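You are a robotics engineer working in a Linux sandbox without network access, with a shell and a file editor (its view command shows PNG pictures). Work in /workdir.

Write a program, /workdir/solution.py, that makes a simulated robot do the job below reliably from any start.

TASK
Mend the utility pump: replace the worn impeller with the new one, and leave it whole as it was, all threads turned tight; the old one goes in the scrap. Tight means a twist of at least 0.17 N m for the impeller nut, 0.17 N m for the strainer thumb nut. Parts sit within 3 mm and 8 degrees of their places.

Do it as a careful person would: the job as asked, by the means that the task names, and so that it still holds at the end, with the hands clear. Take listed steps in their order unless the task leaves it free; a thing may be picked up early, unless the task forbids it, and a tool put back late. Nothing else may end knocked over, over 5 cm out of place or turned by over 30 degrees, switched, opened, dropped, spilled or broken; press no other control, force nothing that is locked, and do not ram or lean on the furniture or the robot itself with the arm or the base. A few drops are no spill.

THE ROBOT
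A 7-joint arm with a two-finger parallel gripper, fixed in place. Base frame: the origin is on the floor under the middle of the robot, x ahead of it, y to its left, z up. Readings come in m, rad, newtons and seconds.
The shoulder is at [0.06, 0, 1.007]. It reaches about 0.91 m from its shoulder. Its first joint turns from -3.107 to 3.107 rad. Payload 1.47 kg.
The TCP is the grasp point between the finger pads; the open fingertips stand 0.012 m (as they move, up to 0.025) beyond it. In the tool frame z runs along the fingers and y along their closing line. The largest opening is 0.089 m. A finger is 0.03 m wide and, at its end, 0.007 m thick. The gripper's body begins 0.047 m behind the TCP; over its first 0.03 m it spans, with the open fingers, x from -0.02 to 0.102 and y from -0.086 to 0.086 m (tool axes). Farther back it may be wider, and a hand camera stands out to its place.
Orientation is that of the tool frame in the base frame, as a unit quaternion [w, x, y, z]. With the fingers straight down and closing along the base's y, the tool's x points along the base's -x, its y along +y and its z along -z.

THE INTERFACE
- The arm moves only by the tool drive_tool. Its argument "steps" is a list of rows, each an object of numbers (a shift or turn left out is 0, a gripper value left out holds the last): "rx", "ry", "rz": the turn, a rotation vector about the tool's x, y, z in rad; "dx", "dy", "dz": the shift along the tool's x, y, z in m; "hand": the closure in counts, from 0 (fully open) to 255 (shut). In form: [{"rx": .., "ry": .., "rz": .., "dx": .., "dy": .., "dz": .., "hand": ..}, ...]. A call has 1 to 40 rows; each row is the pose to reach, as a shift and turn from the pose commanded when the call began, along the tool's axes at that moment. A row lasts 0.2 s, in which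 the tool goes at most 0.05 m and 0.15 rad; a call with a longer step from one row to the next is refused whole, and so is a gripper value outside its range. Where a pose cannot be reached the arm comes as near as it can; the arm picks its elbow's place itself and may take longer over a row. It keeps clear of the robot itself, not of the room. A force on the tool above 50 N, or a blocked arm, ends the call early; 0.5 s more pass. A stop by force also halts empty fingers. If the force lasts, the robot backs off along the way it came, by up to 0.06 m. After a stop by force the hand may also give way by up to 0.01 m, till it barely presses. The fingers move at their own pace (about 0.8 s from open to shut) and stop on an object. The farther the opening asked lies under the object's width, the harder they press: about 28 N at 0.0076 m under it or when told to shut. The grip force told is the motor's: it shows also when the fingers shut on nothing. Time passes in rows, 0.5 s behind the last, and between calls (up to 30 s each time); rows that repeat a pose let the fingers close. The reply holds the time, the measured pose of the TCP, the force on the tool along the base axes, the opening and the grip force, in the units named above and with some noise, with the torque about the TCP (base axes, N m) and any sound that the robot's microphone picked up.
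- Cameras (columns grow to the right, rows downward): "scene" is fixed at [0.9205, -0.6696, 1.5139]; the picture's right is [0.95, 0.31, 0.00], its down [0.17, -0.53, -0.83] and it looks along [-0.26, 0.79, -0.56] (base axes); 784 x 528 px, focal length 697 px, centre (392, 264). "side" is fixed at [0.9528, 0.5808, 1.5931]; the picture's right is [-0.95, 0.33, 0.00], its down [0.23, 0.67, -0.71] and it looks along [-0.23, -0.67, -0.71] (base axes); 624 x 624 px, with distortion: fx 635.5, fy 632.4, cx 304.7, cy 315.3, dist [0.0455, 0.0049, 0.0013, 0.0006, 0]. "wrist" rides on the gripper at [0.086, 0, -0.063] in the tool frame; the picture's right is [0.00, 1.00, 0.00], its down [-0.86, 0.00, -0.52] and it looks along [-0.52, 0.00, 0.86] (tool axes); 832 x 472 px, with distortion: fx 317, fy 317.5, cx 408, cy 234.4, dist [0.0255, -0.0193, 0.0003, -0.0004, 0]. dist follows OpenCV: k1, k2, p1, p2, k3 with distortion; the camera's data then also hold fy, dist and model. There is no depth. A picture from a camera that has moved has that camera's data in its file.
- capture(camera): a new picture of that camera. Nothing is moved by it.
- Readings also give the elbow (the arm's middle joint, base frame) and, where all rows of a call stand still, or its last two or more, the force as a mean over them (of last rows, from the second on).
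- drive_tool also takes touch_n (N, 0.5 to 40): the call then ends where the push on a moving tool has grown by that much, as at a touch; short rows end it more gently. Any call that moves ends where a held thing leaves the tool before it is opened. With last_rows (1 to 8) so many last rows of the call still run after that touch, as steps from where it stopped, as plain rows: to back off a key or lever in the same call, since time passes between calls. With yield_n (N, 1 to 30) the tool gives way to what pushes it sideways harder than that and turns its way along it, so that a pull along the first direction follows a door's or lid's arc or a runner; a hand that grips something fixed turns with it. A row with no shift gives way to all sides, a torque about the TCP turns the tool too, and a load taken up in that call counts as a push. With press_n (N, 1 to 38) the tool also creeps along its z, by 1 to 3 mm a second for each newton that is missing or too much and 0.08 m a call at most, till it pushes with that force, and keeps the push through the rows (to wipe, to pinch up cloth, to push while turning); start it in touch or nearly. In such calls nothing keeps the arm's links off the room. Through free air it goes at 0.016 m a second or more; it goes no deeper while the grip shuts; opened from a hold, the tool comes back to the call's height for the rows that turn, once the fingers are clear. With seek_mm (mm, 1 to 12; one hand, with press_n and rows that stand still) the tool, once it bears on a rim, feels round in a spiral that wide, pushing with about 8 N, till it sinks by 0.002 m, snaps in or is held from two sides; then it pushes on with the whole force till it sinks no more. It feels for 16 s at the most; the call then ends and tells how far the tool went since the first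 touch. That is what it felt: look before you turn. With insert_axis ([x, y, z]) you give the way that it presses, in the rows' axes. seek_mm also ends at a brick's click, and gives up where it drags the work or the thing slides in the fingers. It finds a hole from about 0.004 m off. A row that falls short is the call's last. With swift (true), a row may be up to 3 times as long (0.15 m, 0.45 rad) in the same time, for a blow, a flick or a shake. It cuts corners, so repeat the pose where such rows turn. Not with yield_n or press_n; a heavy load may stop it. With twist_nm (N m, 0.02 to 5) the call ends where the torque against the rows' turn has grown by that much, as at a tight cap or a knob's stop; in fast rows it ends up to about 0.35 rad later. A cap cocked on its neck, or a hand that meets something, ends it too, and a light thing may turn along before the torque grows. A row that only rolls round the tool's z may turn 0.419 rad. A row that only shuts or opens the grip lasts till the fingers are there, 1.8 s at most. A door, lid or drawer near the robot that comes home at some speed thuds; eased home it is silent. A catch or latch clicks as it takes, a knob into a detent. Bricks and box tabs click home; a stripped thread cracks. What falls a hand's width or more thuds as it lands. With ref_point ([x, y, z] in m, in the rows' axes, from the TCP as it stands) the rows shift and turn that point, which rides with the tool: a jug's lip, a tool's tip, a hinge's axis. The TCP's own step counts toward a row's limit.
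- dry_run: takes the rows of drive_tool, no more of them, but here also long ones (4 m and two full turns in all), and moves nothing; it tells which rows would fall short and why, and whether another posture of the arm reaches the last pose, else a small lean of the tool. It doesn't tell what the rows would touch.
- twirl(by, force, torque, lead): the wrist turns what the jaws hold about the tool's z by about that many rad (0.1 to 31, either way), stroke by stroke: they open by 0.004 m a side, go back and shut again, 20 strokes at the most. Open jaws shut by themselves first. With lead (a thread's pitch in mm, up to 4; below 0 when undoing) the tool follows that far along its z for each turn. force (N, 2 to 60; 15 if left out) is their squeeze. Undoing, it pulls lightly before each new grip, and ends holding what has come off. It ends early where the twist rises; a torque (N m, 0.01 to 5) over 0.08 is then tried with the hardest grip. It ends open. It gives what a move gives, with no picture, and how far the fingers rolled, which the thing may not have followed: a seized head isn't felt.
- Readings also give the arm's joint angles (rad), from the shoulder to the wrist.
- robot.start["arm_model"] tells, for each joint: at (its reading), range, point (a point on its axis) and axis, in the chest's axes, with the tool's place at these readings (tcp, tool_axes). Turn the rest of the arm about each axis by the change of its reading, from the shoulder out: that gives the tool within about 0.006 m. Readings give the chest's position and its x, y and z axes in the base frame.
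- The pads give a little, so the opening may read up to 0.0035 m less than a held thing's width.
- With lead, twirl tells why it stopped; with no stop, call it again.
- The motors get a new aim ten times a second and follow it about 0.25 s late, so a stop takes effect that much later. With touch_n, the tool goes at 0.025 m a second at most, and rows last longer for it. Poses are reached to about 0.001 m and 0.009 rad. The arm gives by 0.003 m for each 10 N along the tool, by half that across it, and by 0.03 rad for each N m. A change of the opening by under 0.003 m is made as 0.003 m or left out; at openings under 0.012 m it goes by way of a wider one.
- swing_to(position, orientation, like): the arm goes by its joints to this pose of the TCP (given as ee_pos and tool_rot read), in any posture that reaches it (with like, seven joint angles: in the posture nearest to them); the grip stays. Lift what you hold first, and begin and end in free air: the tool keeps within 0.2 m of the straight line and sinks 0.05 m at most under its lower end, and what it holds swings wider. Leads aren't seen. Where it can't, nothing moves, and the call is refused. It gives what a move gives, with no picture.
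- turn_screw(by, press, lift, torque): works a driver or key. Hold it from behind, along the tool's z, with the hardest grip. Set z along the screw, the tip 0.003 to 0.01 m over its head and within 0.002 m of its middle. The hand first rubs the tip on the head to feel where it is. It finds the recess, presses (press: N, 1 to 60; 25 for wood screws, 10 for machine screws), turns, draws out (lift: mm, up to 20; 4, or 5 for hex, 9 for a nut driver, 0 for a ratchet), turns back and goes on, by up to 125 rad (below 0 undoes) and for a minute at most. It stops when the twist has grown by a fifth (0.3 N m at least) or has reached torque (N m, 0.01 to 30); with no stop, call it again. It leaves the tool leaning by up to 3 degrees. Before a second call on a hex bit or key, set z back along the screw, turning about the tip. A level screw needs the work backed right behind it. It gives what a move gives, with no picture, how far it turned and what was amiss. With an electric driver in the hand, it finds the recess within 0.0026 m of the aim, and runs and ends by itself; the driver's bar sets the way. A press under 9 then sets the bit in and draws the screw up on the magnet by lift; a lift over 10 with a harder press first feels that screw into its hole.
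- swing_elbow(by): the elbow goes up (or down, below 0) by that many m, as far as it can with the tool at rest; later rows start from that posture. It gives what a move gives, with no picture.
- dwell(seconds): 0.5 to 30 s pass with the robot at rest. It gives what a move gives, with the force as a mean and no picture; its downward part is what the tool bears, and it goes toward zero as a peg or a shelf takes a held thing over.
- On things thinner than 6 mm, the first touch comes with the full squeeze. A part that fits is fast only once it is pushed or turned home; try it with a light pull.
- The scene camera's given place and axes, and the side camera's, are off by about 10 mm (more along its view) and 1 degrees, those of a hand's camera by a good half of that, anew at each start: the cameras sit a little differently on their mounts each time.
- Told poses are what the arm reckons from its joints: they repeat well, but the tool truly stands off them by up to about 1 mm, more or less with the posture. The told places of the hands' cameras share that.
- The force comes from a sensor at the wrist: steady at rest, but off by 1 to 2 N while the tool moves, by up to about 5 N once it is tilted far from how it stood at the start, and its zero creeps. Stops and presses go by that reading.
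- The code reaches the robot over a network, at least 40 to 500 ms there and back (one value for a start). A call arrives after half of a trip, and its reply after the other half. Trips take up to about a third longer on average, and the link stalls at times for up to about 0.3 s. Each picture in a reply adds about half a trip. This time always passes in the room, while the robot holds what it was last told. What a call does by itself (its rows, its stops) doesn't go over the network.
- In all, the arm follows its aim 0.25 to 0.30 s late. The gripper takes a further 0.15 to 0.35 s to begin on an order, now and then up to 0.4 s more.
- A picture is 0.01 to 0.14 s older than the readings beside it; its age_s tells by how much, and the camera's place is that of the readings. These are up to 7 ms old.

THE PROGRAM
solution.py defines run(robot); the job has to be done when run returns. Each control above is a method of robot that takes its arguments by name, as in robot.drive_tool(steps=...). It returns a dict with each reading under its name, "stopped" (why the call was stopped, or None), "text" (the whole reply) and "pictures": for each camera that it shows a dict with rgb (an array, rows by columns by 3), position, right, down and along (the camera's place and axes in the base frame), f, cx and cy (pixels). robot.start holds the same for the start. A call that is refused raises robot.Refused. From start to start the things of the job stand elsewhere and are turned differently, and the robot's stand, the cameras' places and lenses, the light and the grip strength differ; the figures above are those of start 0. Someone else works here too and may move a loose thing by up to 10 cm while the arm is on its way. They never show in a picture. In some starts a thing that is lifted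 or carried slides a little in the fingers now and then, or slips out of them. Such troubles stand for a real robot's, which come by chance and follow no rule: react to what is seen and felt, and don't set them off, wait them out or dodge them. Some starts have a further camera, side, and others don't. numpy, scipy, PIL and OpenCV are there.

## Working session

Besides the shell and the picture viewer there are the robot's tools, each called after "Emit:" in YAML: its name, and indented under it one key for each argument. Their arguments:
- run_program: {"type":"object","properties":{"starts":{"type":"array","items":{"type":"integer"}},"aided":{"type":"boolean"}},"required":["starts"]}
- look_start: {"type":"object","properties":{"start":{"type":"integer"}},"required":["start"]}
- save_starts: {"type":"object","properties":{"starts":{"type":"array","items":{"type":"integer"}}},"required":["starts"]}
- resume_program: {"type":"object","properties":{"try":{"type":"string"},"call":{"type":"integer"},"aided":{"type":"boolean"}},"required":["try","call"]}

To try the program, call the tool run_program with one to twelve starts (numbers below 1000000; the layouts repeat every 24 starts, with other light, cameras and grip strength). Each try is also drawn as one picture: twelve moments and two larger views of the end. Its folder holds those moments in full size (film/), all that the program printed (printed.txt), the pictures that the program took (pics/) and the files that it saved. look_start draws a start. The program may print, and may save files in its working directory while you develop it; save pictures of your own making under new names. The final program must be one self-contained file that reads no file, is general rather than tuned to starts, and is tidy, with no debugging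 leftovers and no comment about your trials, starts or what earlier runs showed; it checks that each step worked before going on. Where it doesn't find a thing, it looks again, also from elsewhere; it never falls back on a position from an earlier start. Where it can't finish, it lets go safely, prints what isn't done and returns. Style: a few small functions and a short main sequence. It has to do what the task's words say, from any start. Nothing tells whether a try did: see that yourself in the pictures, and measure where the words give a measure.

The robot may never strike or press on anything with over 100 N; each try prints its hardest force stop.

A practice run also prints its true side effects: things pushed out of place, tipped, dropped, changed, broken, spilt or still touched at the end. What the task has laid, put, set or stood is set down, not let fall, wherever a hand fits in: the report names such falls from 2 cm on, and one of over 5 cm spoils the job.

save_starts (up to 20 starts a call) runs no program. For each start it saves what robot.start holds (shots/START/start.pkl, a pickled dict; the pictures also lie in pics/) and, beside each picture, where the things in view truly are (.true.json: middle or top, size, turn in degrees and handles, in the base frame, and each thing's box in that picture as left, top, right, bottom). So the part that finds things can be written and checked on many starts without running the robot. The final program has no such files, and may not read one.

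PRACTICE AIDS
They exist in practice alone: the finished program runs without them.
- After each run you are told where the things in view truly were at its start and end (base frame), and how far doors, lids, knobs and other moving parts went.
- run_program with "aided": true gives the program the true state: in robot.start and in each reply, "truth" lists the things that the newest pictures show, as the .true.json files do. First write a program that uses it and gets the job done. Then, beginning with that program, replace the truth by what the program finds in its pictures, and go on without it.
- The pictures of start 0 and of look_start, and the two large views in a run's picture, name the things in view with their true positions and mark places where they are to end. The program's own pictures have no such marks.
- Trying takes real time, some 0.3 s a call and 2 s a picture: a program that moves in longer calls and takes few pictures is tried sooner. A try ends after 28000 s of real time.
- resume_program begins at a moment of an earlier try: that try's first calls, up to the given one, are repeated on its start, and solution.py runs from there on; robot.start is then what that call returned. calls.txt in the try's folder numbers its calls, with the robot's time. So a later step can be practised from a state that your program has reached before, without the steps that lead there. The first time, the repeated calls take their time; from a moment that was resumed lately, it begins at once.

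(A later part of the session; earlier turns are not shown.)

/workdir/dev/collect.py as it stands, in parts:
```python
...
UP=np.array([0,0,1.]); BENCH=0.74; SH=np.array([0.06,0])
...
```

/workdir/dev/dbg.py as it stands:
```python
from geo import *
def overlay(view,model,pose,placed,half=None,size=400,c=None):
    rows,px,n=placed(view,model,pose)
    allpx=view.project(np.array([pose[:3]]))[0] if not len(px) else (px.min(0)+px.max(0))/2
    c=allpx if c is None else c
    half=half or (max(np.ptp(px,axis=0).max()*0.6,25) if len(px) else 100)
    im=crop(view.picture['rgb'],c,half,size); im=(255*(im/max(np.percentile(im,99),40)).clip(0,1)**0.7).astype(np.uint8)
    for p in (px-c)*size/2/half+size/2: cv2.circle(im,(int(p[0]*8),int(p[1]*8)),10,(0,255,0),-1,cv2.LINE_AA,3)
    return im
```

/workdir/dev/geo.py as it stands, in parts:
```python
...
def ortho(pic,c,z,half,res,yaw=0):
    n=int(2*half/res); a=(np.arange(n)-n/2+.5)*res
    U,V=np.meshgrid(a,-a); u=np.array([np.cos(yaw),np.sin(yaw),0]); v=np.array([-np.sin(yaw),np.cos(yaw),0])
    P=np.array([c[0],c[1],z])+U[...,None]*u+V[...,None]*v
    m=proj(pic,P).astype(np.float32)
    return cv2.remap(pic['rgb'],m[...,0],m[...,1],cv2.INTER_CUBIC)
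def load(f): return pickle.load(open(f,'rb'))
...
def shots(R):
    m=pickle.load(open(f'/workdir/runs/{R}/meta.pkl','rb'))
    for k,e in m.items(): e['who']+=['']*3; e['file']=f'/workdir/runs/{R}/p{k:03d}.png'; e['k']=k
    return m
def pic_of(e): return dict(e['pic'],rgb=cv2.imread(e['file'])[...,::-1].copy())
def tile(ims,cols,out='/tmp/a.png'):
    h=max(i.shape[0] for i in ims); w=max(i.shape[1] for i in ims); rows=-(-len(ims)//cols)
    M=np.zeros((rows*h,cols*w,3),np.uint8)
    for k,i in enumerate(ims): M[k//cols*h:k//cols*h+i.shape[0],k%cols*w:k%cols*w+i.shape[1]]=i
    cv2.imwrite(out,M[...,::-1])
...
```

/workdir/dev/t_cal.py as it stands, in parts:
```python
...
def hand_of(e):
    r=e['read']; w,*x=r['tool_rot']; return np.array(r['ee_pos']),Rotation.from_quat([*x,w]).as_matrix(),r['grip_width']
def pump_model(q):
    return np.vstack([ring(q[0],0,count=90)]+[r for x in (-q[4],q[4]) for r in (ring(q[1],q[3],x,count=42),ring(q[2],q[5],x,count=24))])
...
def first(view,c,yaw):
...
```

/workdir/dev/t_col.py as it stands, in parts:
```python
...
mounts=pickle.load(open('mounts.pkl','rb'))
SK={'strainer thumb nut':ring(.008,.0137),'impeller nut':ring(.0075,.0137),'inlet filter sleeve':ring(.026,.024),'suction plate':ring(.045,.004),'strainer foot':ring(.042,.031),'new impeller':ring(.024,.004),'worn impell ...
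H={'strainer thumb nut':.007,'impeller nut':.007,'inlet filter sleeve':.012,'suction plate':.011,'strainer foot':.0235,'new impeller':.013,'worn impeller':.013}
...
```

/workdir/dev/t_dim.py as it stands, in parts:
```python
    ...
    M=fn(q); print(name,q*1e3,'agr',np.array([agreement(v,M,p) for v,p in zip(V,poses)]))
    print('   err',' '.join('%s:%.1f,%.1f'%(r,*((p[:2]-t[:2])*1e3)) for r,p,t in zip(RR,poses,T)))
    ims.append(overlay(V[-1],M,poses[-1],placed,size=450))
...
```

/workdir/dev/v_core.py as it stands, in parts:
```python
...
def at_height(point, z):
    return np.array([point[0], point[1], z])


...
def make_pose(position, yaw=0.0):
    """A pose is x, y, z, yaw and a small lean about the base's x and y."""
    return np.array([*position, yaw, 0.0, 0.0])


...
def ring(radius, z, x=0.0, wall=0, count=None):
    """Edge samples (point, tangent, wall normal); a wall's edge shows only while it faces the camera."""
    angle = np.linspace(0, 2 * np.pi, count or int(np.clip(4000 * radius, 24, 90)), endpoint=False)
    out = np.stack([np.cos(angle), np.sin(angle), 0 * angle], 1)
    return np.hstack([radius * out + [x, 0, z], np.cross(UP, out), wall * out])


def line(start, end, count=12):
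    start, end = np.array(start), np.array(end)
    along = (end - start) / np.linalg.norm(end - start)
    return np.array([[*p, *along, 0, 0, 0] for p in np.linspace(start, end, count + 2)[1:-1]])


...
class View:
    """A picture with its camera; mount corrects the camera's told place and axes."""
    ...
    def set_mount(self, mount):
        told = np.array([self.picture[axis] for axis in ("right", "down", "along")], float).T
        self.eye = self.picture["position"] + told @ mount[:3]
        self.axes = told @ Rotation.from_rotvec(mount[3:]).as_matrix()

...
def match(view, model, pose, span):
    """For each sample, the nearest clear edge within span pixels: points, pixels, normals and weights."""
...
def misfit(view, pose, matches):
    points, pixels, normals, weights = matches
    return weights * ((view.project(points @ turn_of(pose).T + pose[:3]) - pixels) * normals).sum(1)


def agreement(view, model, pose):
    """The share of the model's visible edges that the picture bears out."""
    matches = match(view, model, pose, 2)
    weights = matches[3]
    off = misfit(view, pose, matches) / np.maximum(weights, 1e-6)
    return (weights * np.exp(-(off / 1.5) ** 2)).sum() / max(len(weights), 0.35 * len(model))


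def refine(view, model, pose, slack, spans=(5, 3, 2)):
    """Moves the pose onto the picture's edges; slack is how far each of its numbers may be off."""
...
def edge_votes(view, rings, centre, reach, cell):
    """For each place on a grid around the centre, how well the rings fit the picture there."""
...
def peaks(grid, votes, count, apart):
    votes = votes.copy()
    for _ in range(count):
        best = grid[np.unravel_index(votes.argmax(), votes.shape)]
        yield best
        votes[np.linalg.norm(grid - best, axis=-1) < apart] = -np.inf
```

View /tmp/a.png

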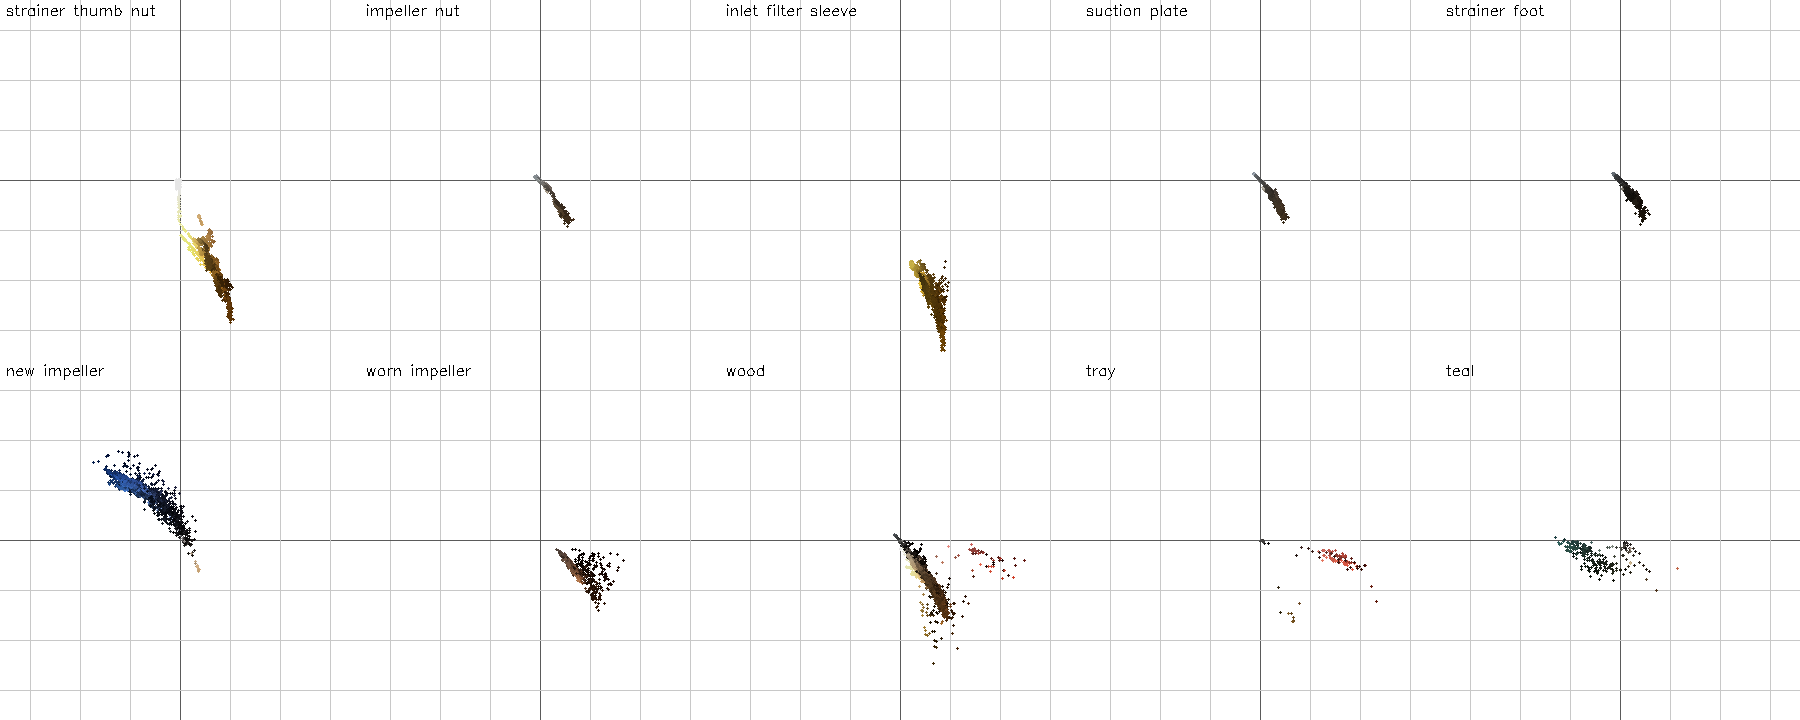

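```bash
cd /workdir/dev; cat > cal2.py <<'E'
from t_cal import *
T0=Rotation.from_rotvec(np.radians([-24.43,-24.43,87.53])).as_matrix()
def pic2(e):
    p=pic_of(e); tcp,ax,w=hand_of(e); T=np.array([p[a] for a in ('right','down','along')]).T
    p['position']=tcp+T@T0.T@np.array([.0862,0,-.0631]); return p
def view2(e,mount=np.zeros(6)): return View(pic2(e),mount,hand_of(e))
def vortho(v,c,z,half,size,yaw=0): return ortho(dict(v.picture,position=v.eye,right=v.axes[:,0],down=v.axes[:,1],along=v.axes[:,2]),c,z,half,2*half/size,yaw)
if __name__=='__main__':
  out={}
  for R in ('011_start2','011_start5','011_start16','011_start7'):
    m=shots(R); es=[e for e in m.values() if e['who'][1]=='calib']
    t=[t for t in es[0]['truth'] if t['name']=='strainer foot'][0]; c=at_height(t['centre'],0.905); yaw=np.radians(t['yaw'])
    V=[view2(e) for e in es]; Q2=[0.07,0.011,0.0036,0.014,0.056,0.014]; M=pump_model(Q2); ms=[match(v,M,first(v,c,yaw),2) for v in V]; x=np.zeros(9)
    def unpack(x):
        for v in V: v.set_mount(x[:6]*[.005,.005,.005,.01,.01,.01])
        return make_pose(c+[x[6]*.01,x[7]*.01,0],yaw+x[8]*.05)
    for it in range(4):
        r=least_squares(lambda x:np.concatenate([misfit(v,p,a) for p in [unpack(x)] for v,a in zip(V,ms)]+[x*.3]),x,loss='soft_l1',f_scale=.5); x=r.x
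        p=unpack(x); ms=[match(v,M,p,2) for v in V]
    out[R]=x[:6]*[.005,.005,.005,.01,.01,.01]; print(R,x[:3]*5,x[3:6]*.573,x[6:8]*10,r.cost)
  pickle.dump(out,open('mounts2.pkl','wb'))
E
python3 cal2.py; cat > /tmp/t.py <<'E'
import sys; sys.path.insert(0,'/workdir/dev')
from cal2 import *
mounts=load('/workdir/dev/mounts2.pkl'); ims=[]
for R in ('011_start5','011_start7'):
  for name in ('strainer thumb nut','impeller nut','new impeller'):
    es=[e for e in shots(R).values() if e['part']==name and 'take' in e['who'][1:3] and e['read']['ee_pos'][2]<0.82][-2:]
    for e in es:
        v=view2(e,mounts[R]); t=min([t for t in e['truth'] if t['name']==name],key=lambda t:np.linalg.norm(np.array(t['centre'])-v.hand[0]))
        half=0.02 if 'nut' in name else 0.04
        im=vortho(v,t['centre'],0.754,half,480,np.radians(t['yaw'])); im=(255*(im/max(np.percentile(im,97),40)).clip(0,1)**0.8).astype(np.uint8)
        for k in range(-4,5): 
            q=int(240+k*0.01/half*240); cv2.line(im,(q,0),(q,12),(0,255,0)); cv2.line(im,(0,q),(12,q),(0,255,0))
        ims.append(im)
tile(ims,4)
E
python3 /tmp/t.py
```

```text
011_start2 [ 4.16 -3.5  16.41] [-0.14  0.18 -0.14] [-0.02 -0.92] 291.20004845625226
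011_start5 [ 2.39 -0.3  -4.48] [-0.24  0.57 -0.12] [-0.12 -0.49] 311.4189111185715
011_start16 [-3.   -4.54 -4.68] [-0.07 -0.01  0.46] [-0.16 -0.15] 312.95415689275586
011_start7 [ -0.18  -5.2  -11.14] [-1.02 -0.08  0.42] [-0.03  0.57] 260.71432188705717
```

View /tmp/a.png

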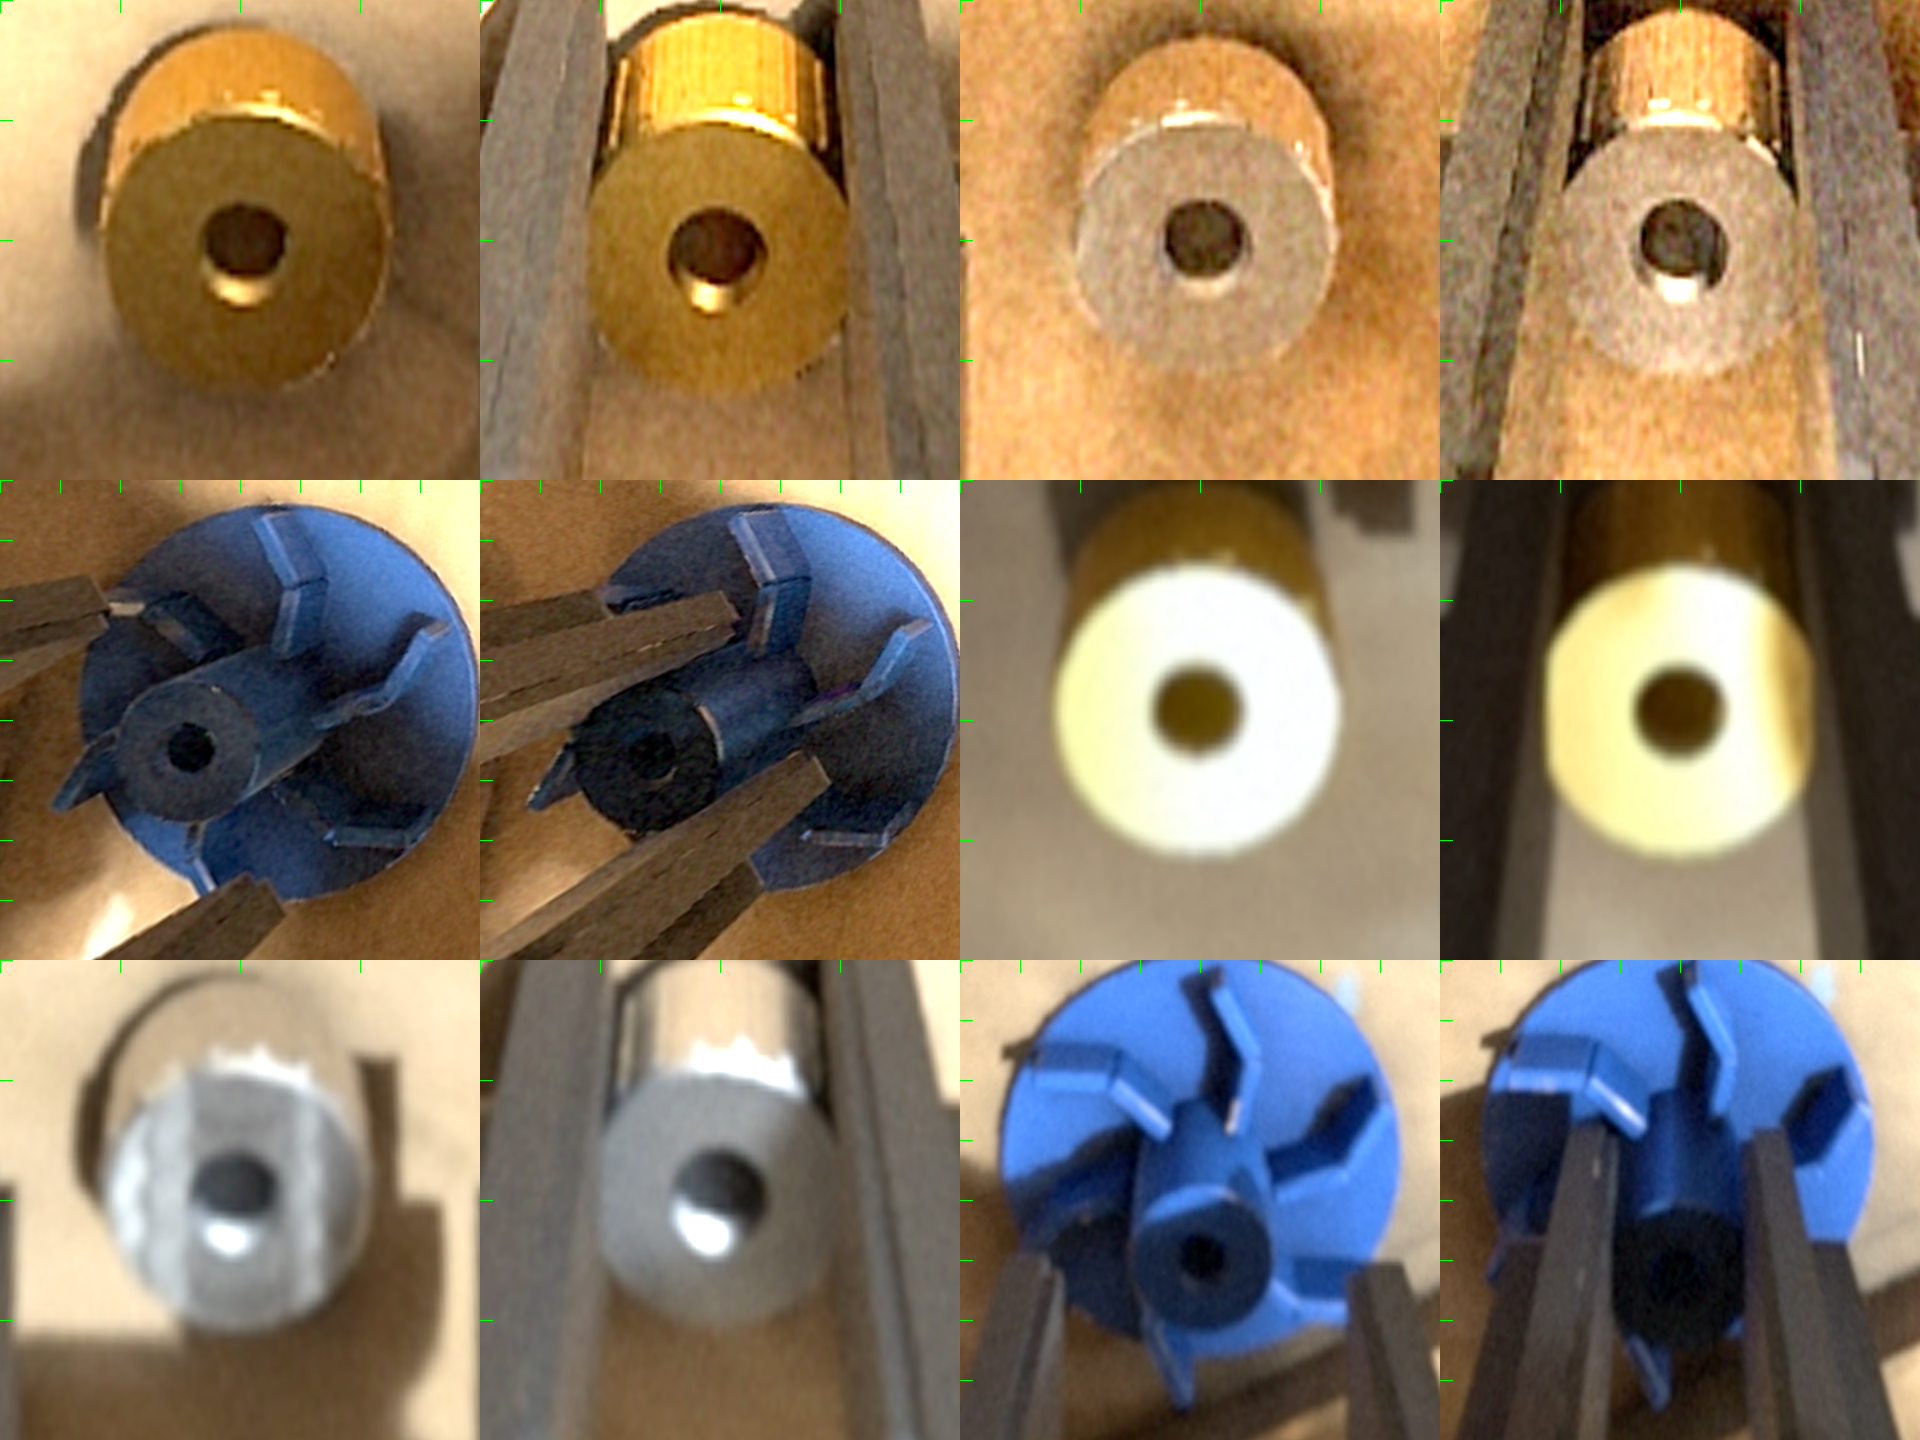

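```bash
cd /workdir/dev; cat > t_dim2.py <<'E'
from cal2 import *
from dbg import overlay
mounts=load('mounts2.pkl')
def nutm(q): return np.vstack([ring(q[0],.014,count=44),ring(q[1],.014,count=20),ring(q[2],q[3],wall=1,count=40)])
def slv(q): return np.vstack([ring(q[0],.024,count=70),ring(q[1],.024,count=70),ring(q[2],q[3],wall=1,count=60)])
def spin(rows,a):
    R=Rotation.from_rotvec(a*UP).as_matrix(); return np.hstack([rows[:,k:k+3]@R.T for k in (0,3,6)])
def imp(q):
    z=q[4]; P=[np.array([q[5],.013,z]),np.array([q[6],q[7],z]),np.array([q[8],.034,z])]
    vane=np.vstack([line(a+[d,0,0],b+[d,0,0],5) for a,b in zip(P,P[1:]) for d in (-q[9],q[9])])
    return np.vstack([ring(q[0],q[1],count=80),ring(q[2],.026,count=40),ring(q[3],.026,count=20)]+[spin(vane,k*np.pi/3) for k in range(6)])
P={'strainer thumb nut':(nutm,[.0116,.004,.012,.003]),'impeller nut':(nutm,[.0105,.004,.011,.003]),'inlet filter sleeve':(slv,[.029,.023,.029,.0]),
'new impeller':(imp,[.036,.003,.0108,.0035,.014,.005,.008,.0228,.003,.0015])}
ims=[]
for name,(fn,q0) in P.items():
    q0=np.array(q0); M=fn(q0); V=[]; poses=[]; T=[]; RR=[]
    for R in mounts:
        m=shots(R)
        for e in [e for e in m.values() if e['part']==name and 'take' in e['who'][1:3]]:
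            ts=[t for t in e['truth'] if t['name']==name]
            if not ts or e['read']['ee_pos'][2]>0.9: continue
            t=min(ts,key=lambda t:np.linalg.norm(np.array(t['centre'])-e['read']['ee_pos']))
            v=view2(e,mounts[R]); c=at_height(t['centre'],0.74)
            grid,votes=edge_votes(v,M[:140],c,0.005,0.0005)
            p=refine(v,M,make_pose(next(peaks(grid,votes,1,.01)),np.radians(t['yaw'])),[.003,.003,0,0,0,0]); V.append(v); poses.append(p); T.append(c); RR.append(R[9:])
    q=q0.copy()
    for it in range(6):
        M=fn(q); ms=[match(v,M,p,4 if it<2 else 2) for v,p in zip(V,poses)]
        idx=[np.array([np.abs(M[:,:3]-r).sum(1).argmin() for r in a[0]]) for a in ms]
        def res(x):
            MM=fn(q0+x[:len(q0)]*.001); d=x[len(q0):].reshape(-1,2)*.001
            return np.concatenate([misfit(v,p+[*dd,0,0,0,0],(MM[i,:3],*a[1:])) for v,p,dd,a,i in zip(V,poses,d,ms,idx)]+[x[:len(q0)]*1.0])
        x=least_squares(res,np.append((q-q0)*1e3,np.zeros(2*len(V))),loss='soft_l1',f_scale=.5,max_nfev=10).x; q=q0+x[:len(q0)]*.001
        poses=[p+[*dd,0,0,0,0] for p,dd in zip(poses,x[len(q0):].reshape(-1,2)*.001)]
    M=fn(q); print(name,q*1e3,'agr',np.array([agreement(v,M,p) for v,p in zip(V,poses)]))
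    print('   err',' '.join('%s:%.1f,%.1f'%(r,*((p[:2]-t[:2])*1e3)) for r,p,t in zip(RR,poses,T)))
    ims+=[overlay(V[k],M,poses[k],placed,size=380) for k in (0,4,5,-2,-1)]
tile(ims,5)
E
python3 t_dim2.py
```

```text
strainer thumb nut [11.9   3.3  11.12  3.37] agr [0.73 0.65 0.67 0.75 0.74 0.61 0.73 0.67 0.76 0.73 0.59 0.77 0.74 0.63 0.75 0.77 0.63 0.86 0.85 0.82 0.66 0.72 0.77 0.71 0.75 0.85]
   err 2:-0.5,-1.4 2:-0.3,-1.5 2:-0.3,-0.9 2:-0.5,-0.7 2:-0.1,-0.5 2:-0.6,-0.2 5:0.1,0.5 5:0.6,-0.4 5:0.3,-0.7 5:0.1,-0.8 5:0.3,0.2 5:-0.7,0.1 5:-0.3,0.5 5:0.3,0.7 16:-0.4,-0.7 16:-1.1,0.0 16:-0.2,-0.8 16:-0.6,0.1 16:-0.4,0.2 16:-0.9,-0.3 7:0.8,-0.1 7:0.5,-0.1 7:0.3,0.6 7:0.6,0.1 7:1.1,0.2 7:0.9,0.1
impeller nut [11.03  3.45 10.47  3.89] agr [0.76 0.69 0.64 0.69 0.68 0.65 0.84 0.76 0.69 0.69 0.55 0.58]
   err 2:-1.4,-0.9 2:-1.4,-0.8 2:-0.6,-1.0 5:-0.1,0.3 5:0.1,0.3 5:0.4,0.2 16:-0.7,-0.7 16:-0.7,-0.8 16:-0.3,0.0 7:-0.2,-0.9 7:0.1,-0.2 7:-0.4,-0.3
inlet filter sleeve [29.24 23.88 29.32 -0.27] agr [0.78 0.71 0.65 0.59 0.56 0.65 0.72 0.74 0.76 0.63 0.69 0.6 ]
   err 2:0.7,-0.4 2:0.6,-0.2 2:0.5,-0.0 5:0.1,0.0 5:-0.3,-0.1 5:0.5,0.1 16:-1.3,-1.0 16:-1.0,-0.9 16:0.1,-1.3 7:-0.5,-0.0 7:-0.4,0.0 7:0.0,-0.3
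new impeller [36.04  3.77 10.93  3.37 14.06  6.55  8.75 22.5   2.9   1.65] agr [0.71 0.64 0.54 0.74 0.67 0.55 0.77 0.09 0.78 0.7  0.63 0.69 0.66 0.54]
   err 2:-0.5,-1.1 2:-0.4,-1.1 2:-0.3,-0.8 5:-0.2,0.1 5:-0.5,-0.1 5:-0.1,0.3 16:0.4,-0.7 16:4.2,4.3 16:0.0,-0.1 16:0.6,-0.5 16:0.3,-0.7 7:-0.5,-0.3 7:-0.5,-0.7 7:-0.1,-1.2
```

View /tmp/a.png

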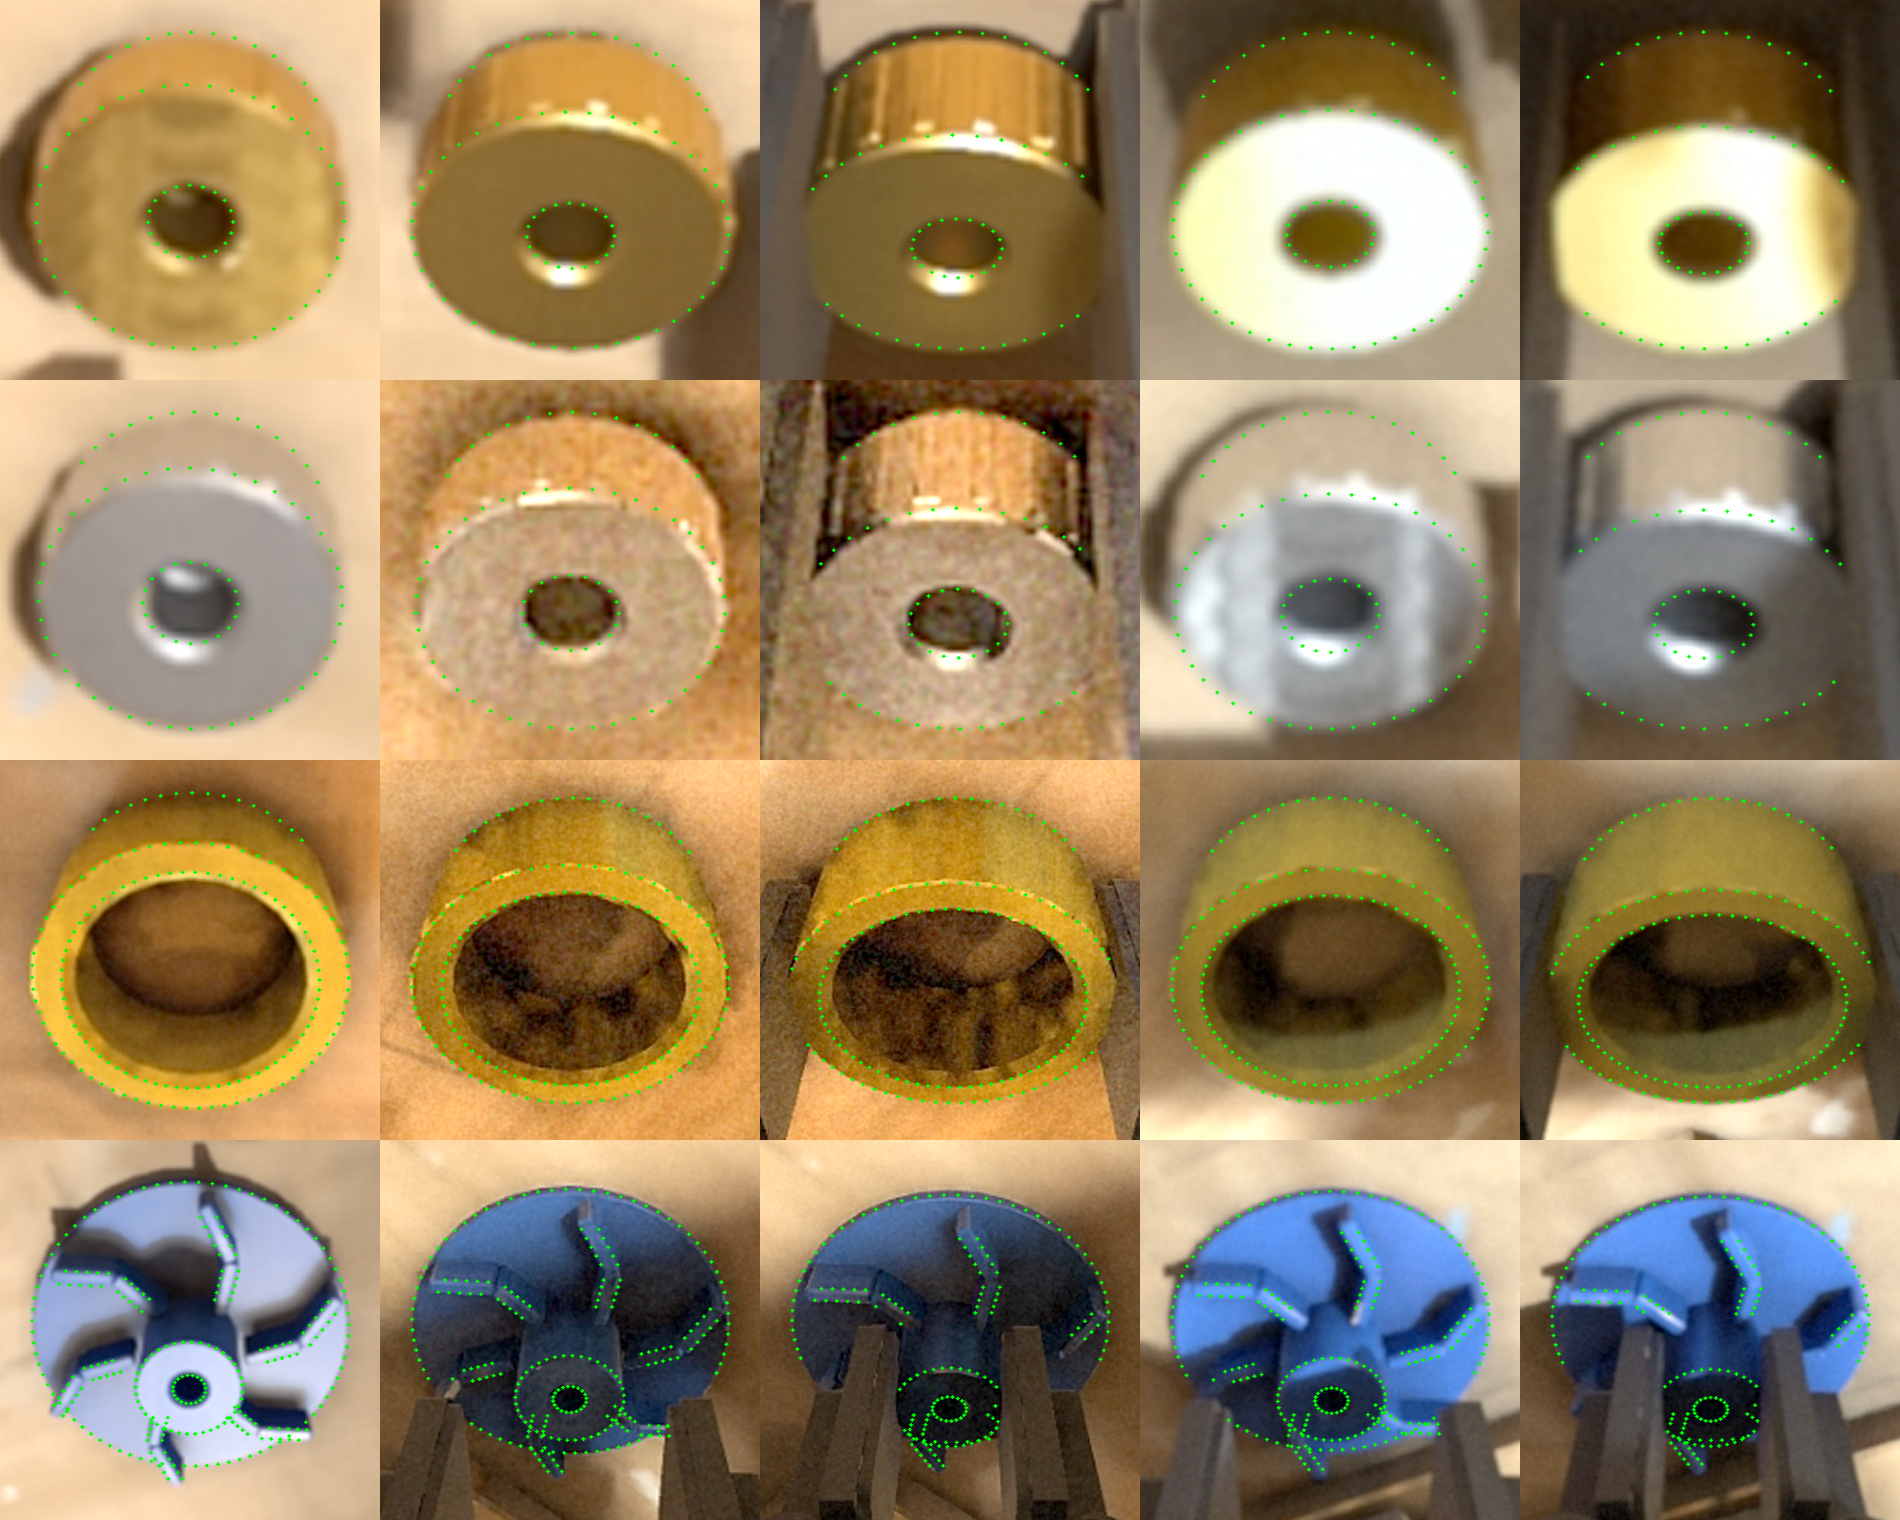

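```bash
cd /workdir/dev; cat > /tmp/t.py <<'E'
import sys,json; sys.path.insert(0,'/workdir/dev')
from geo import *
ims=[]
for s,cam in ((10,'scene'),(3,'scene'),(7,'wrist'),(16,'scene'),(2,'wrist'),(23,'wrist')):
    S=load(f'/workdir/shots/{s}/start.pkl')
    T=json.load(open(glob.glob(f'/workdir/shots/{s}/pics/*scene*.true.json')[0])); T=T if isinstance(T,list) else T.get('things',T)
    t=[t for t in T if t['name']=='strainer foot'][0]; a=np.radians(t['yaw']); c=np.array(t['centre'])+0.15*np.array([np.cos(a),np.sin(a),0])
    im=ortho(S['pictures'][cam],c,0.74,0.5,1/620,a)
    for k in range(-5,7):
        q=int(310+(k*.1-.15)*620); cv2.line(im,(q,0),(q,620),(0,255,0) if k==0 else (0,110,0)); q=int(310-k*62); cv2.line(im,(0,q),(620,q),(0,255,0) if k==0 else (0,110,0))
    ims.append(im)
tile(ims,3)
E
python3 /tmp/t.py
```

```text
(no output)
```

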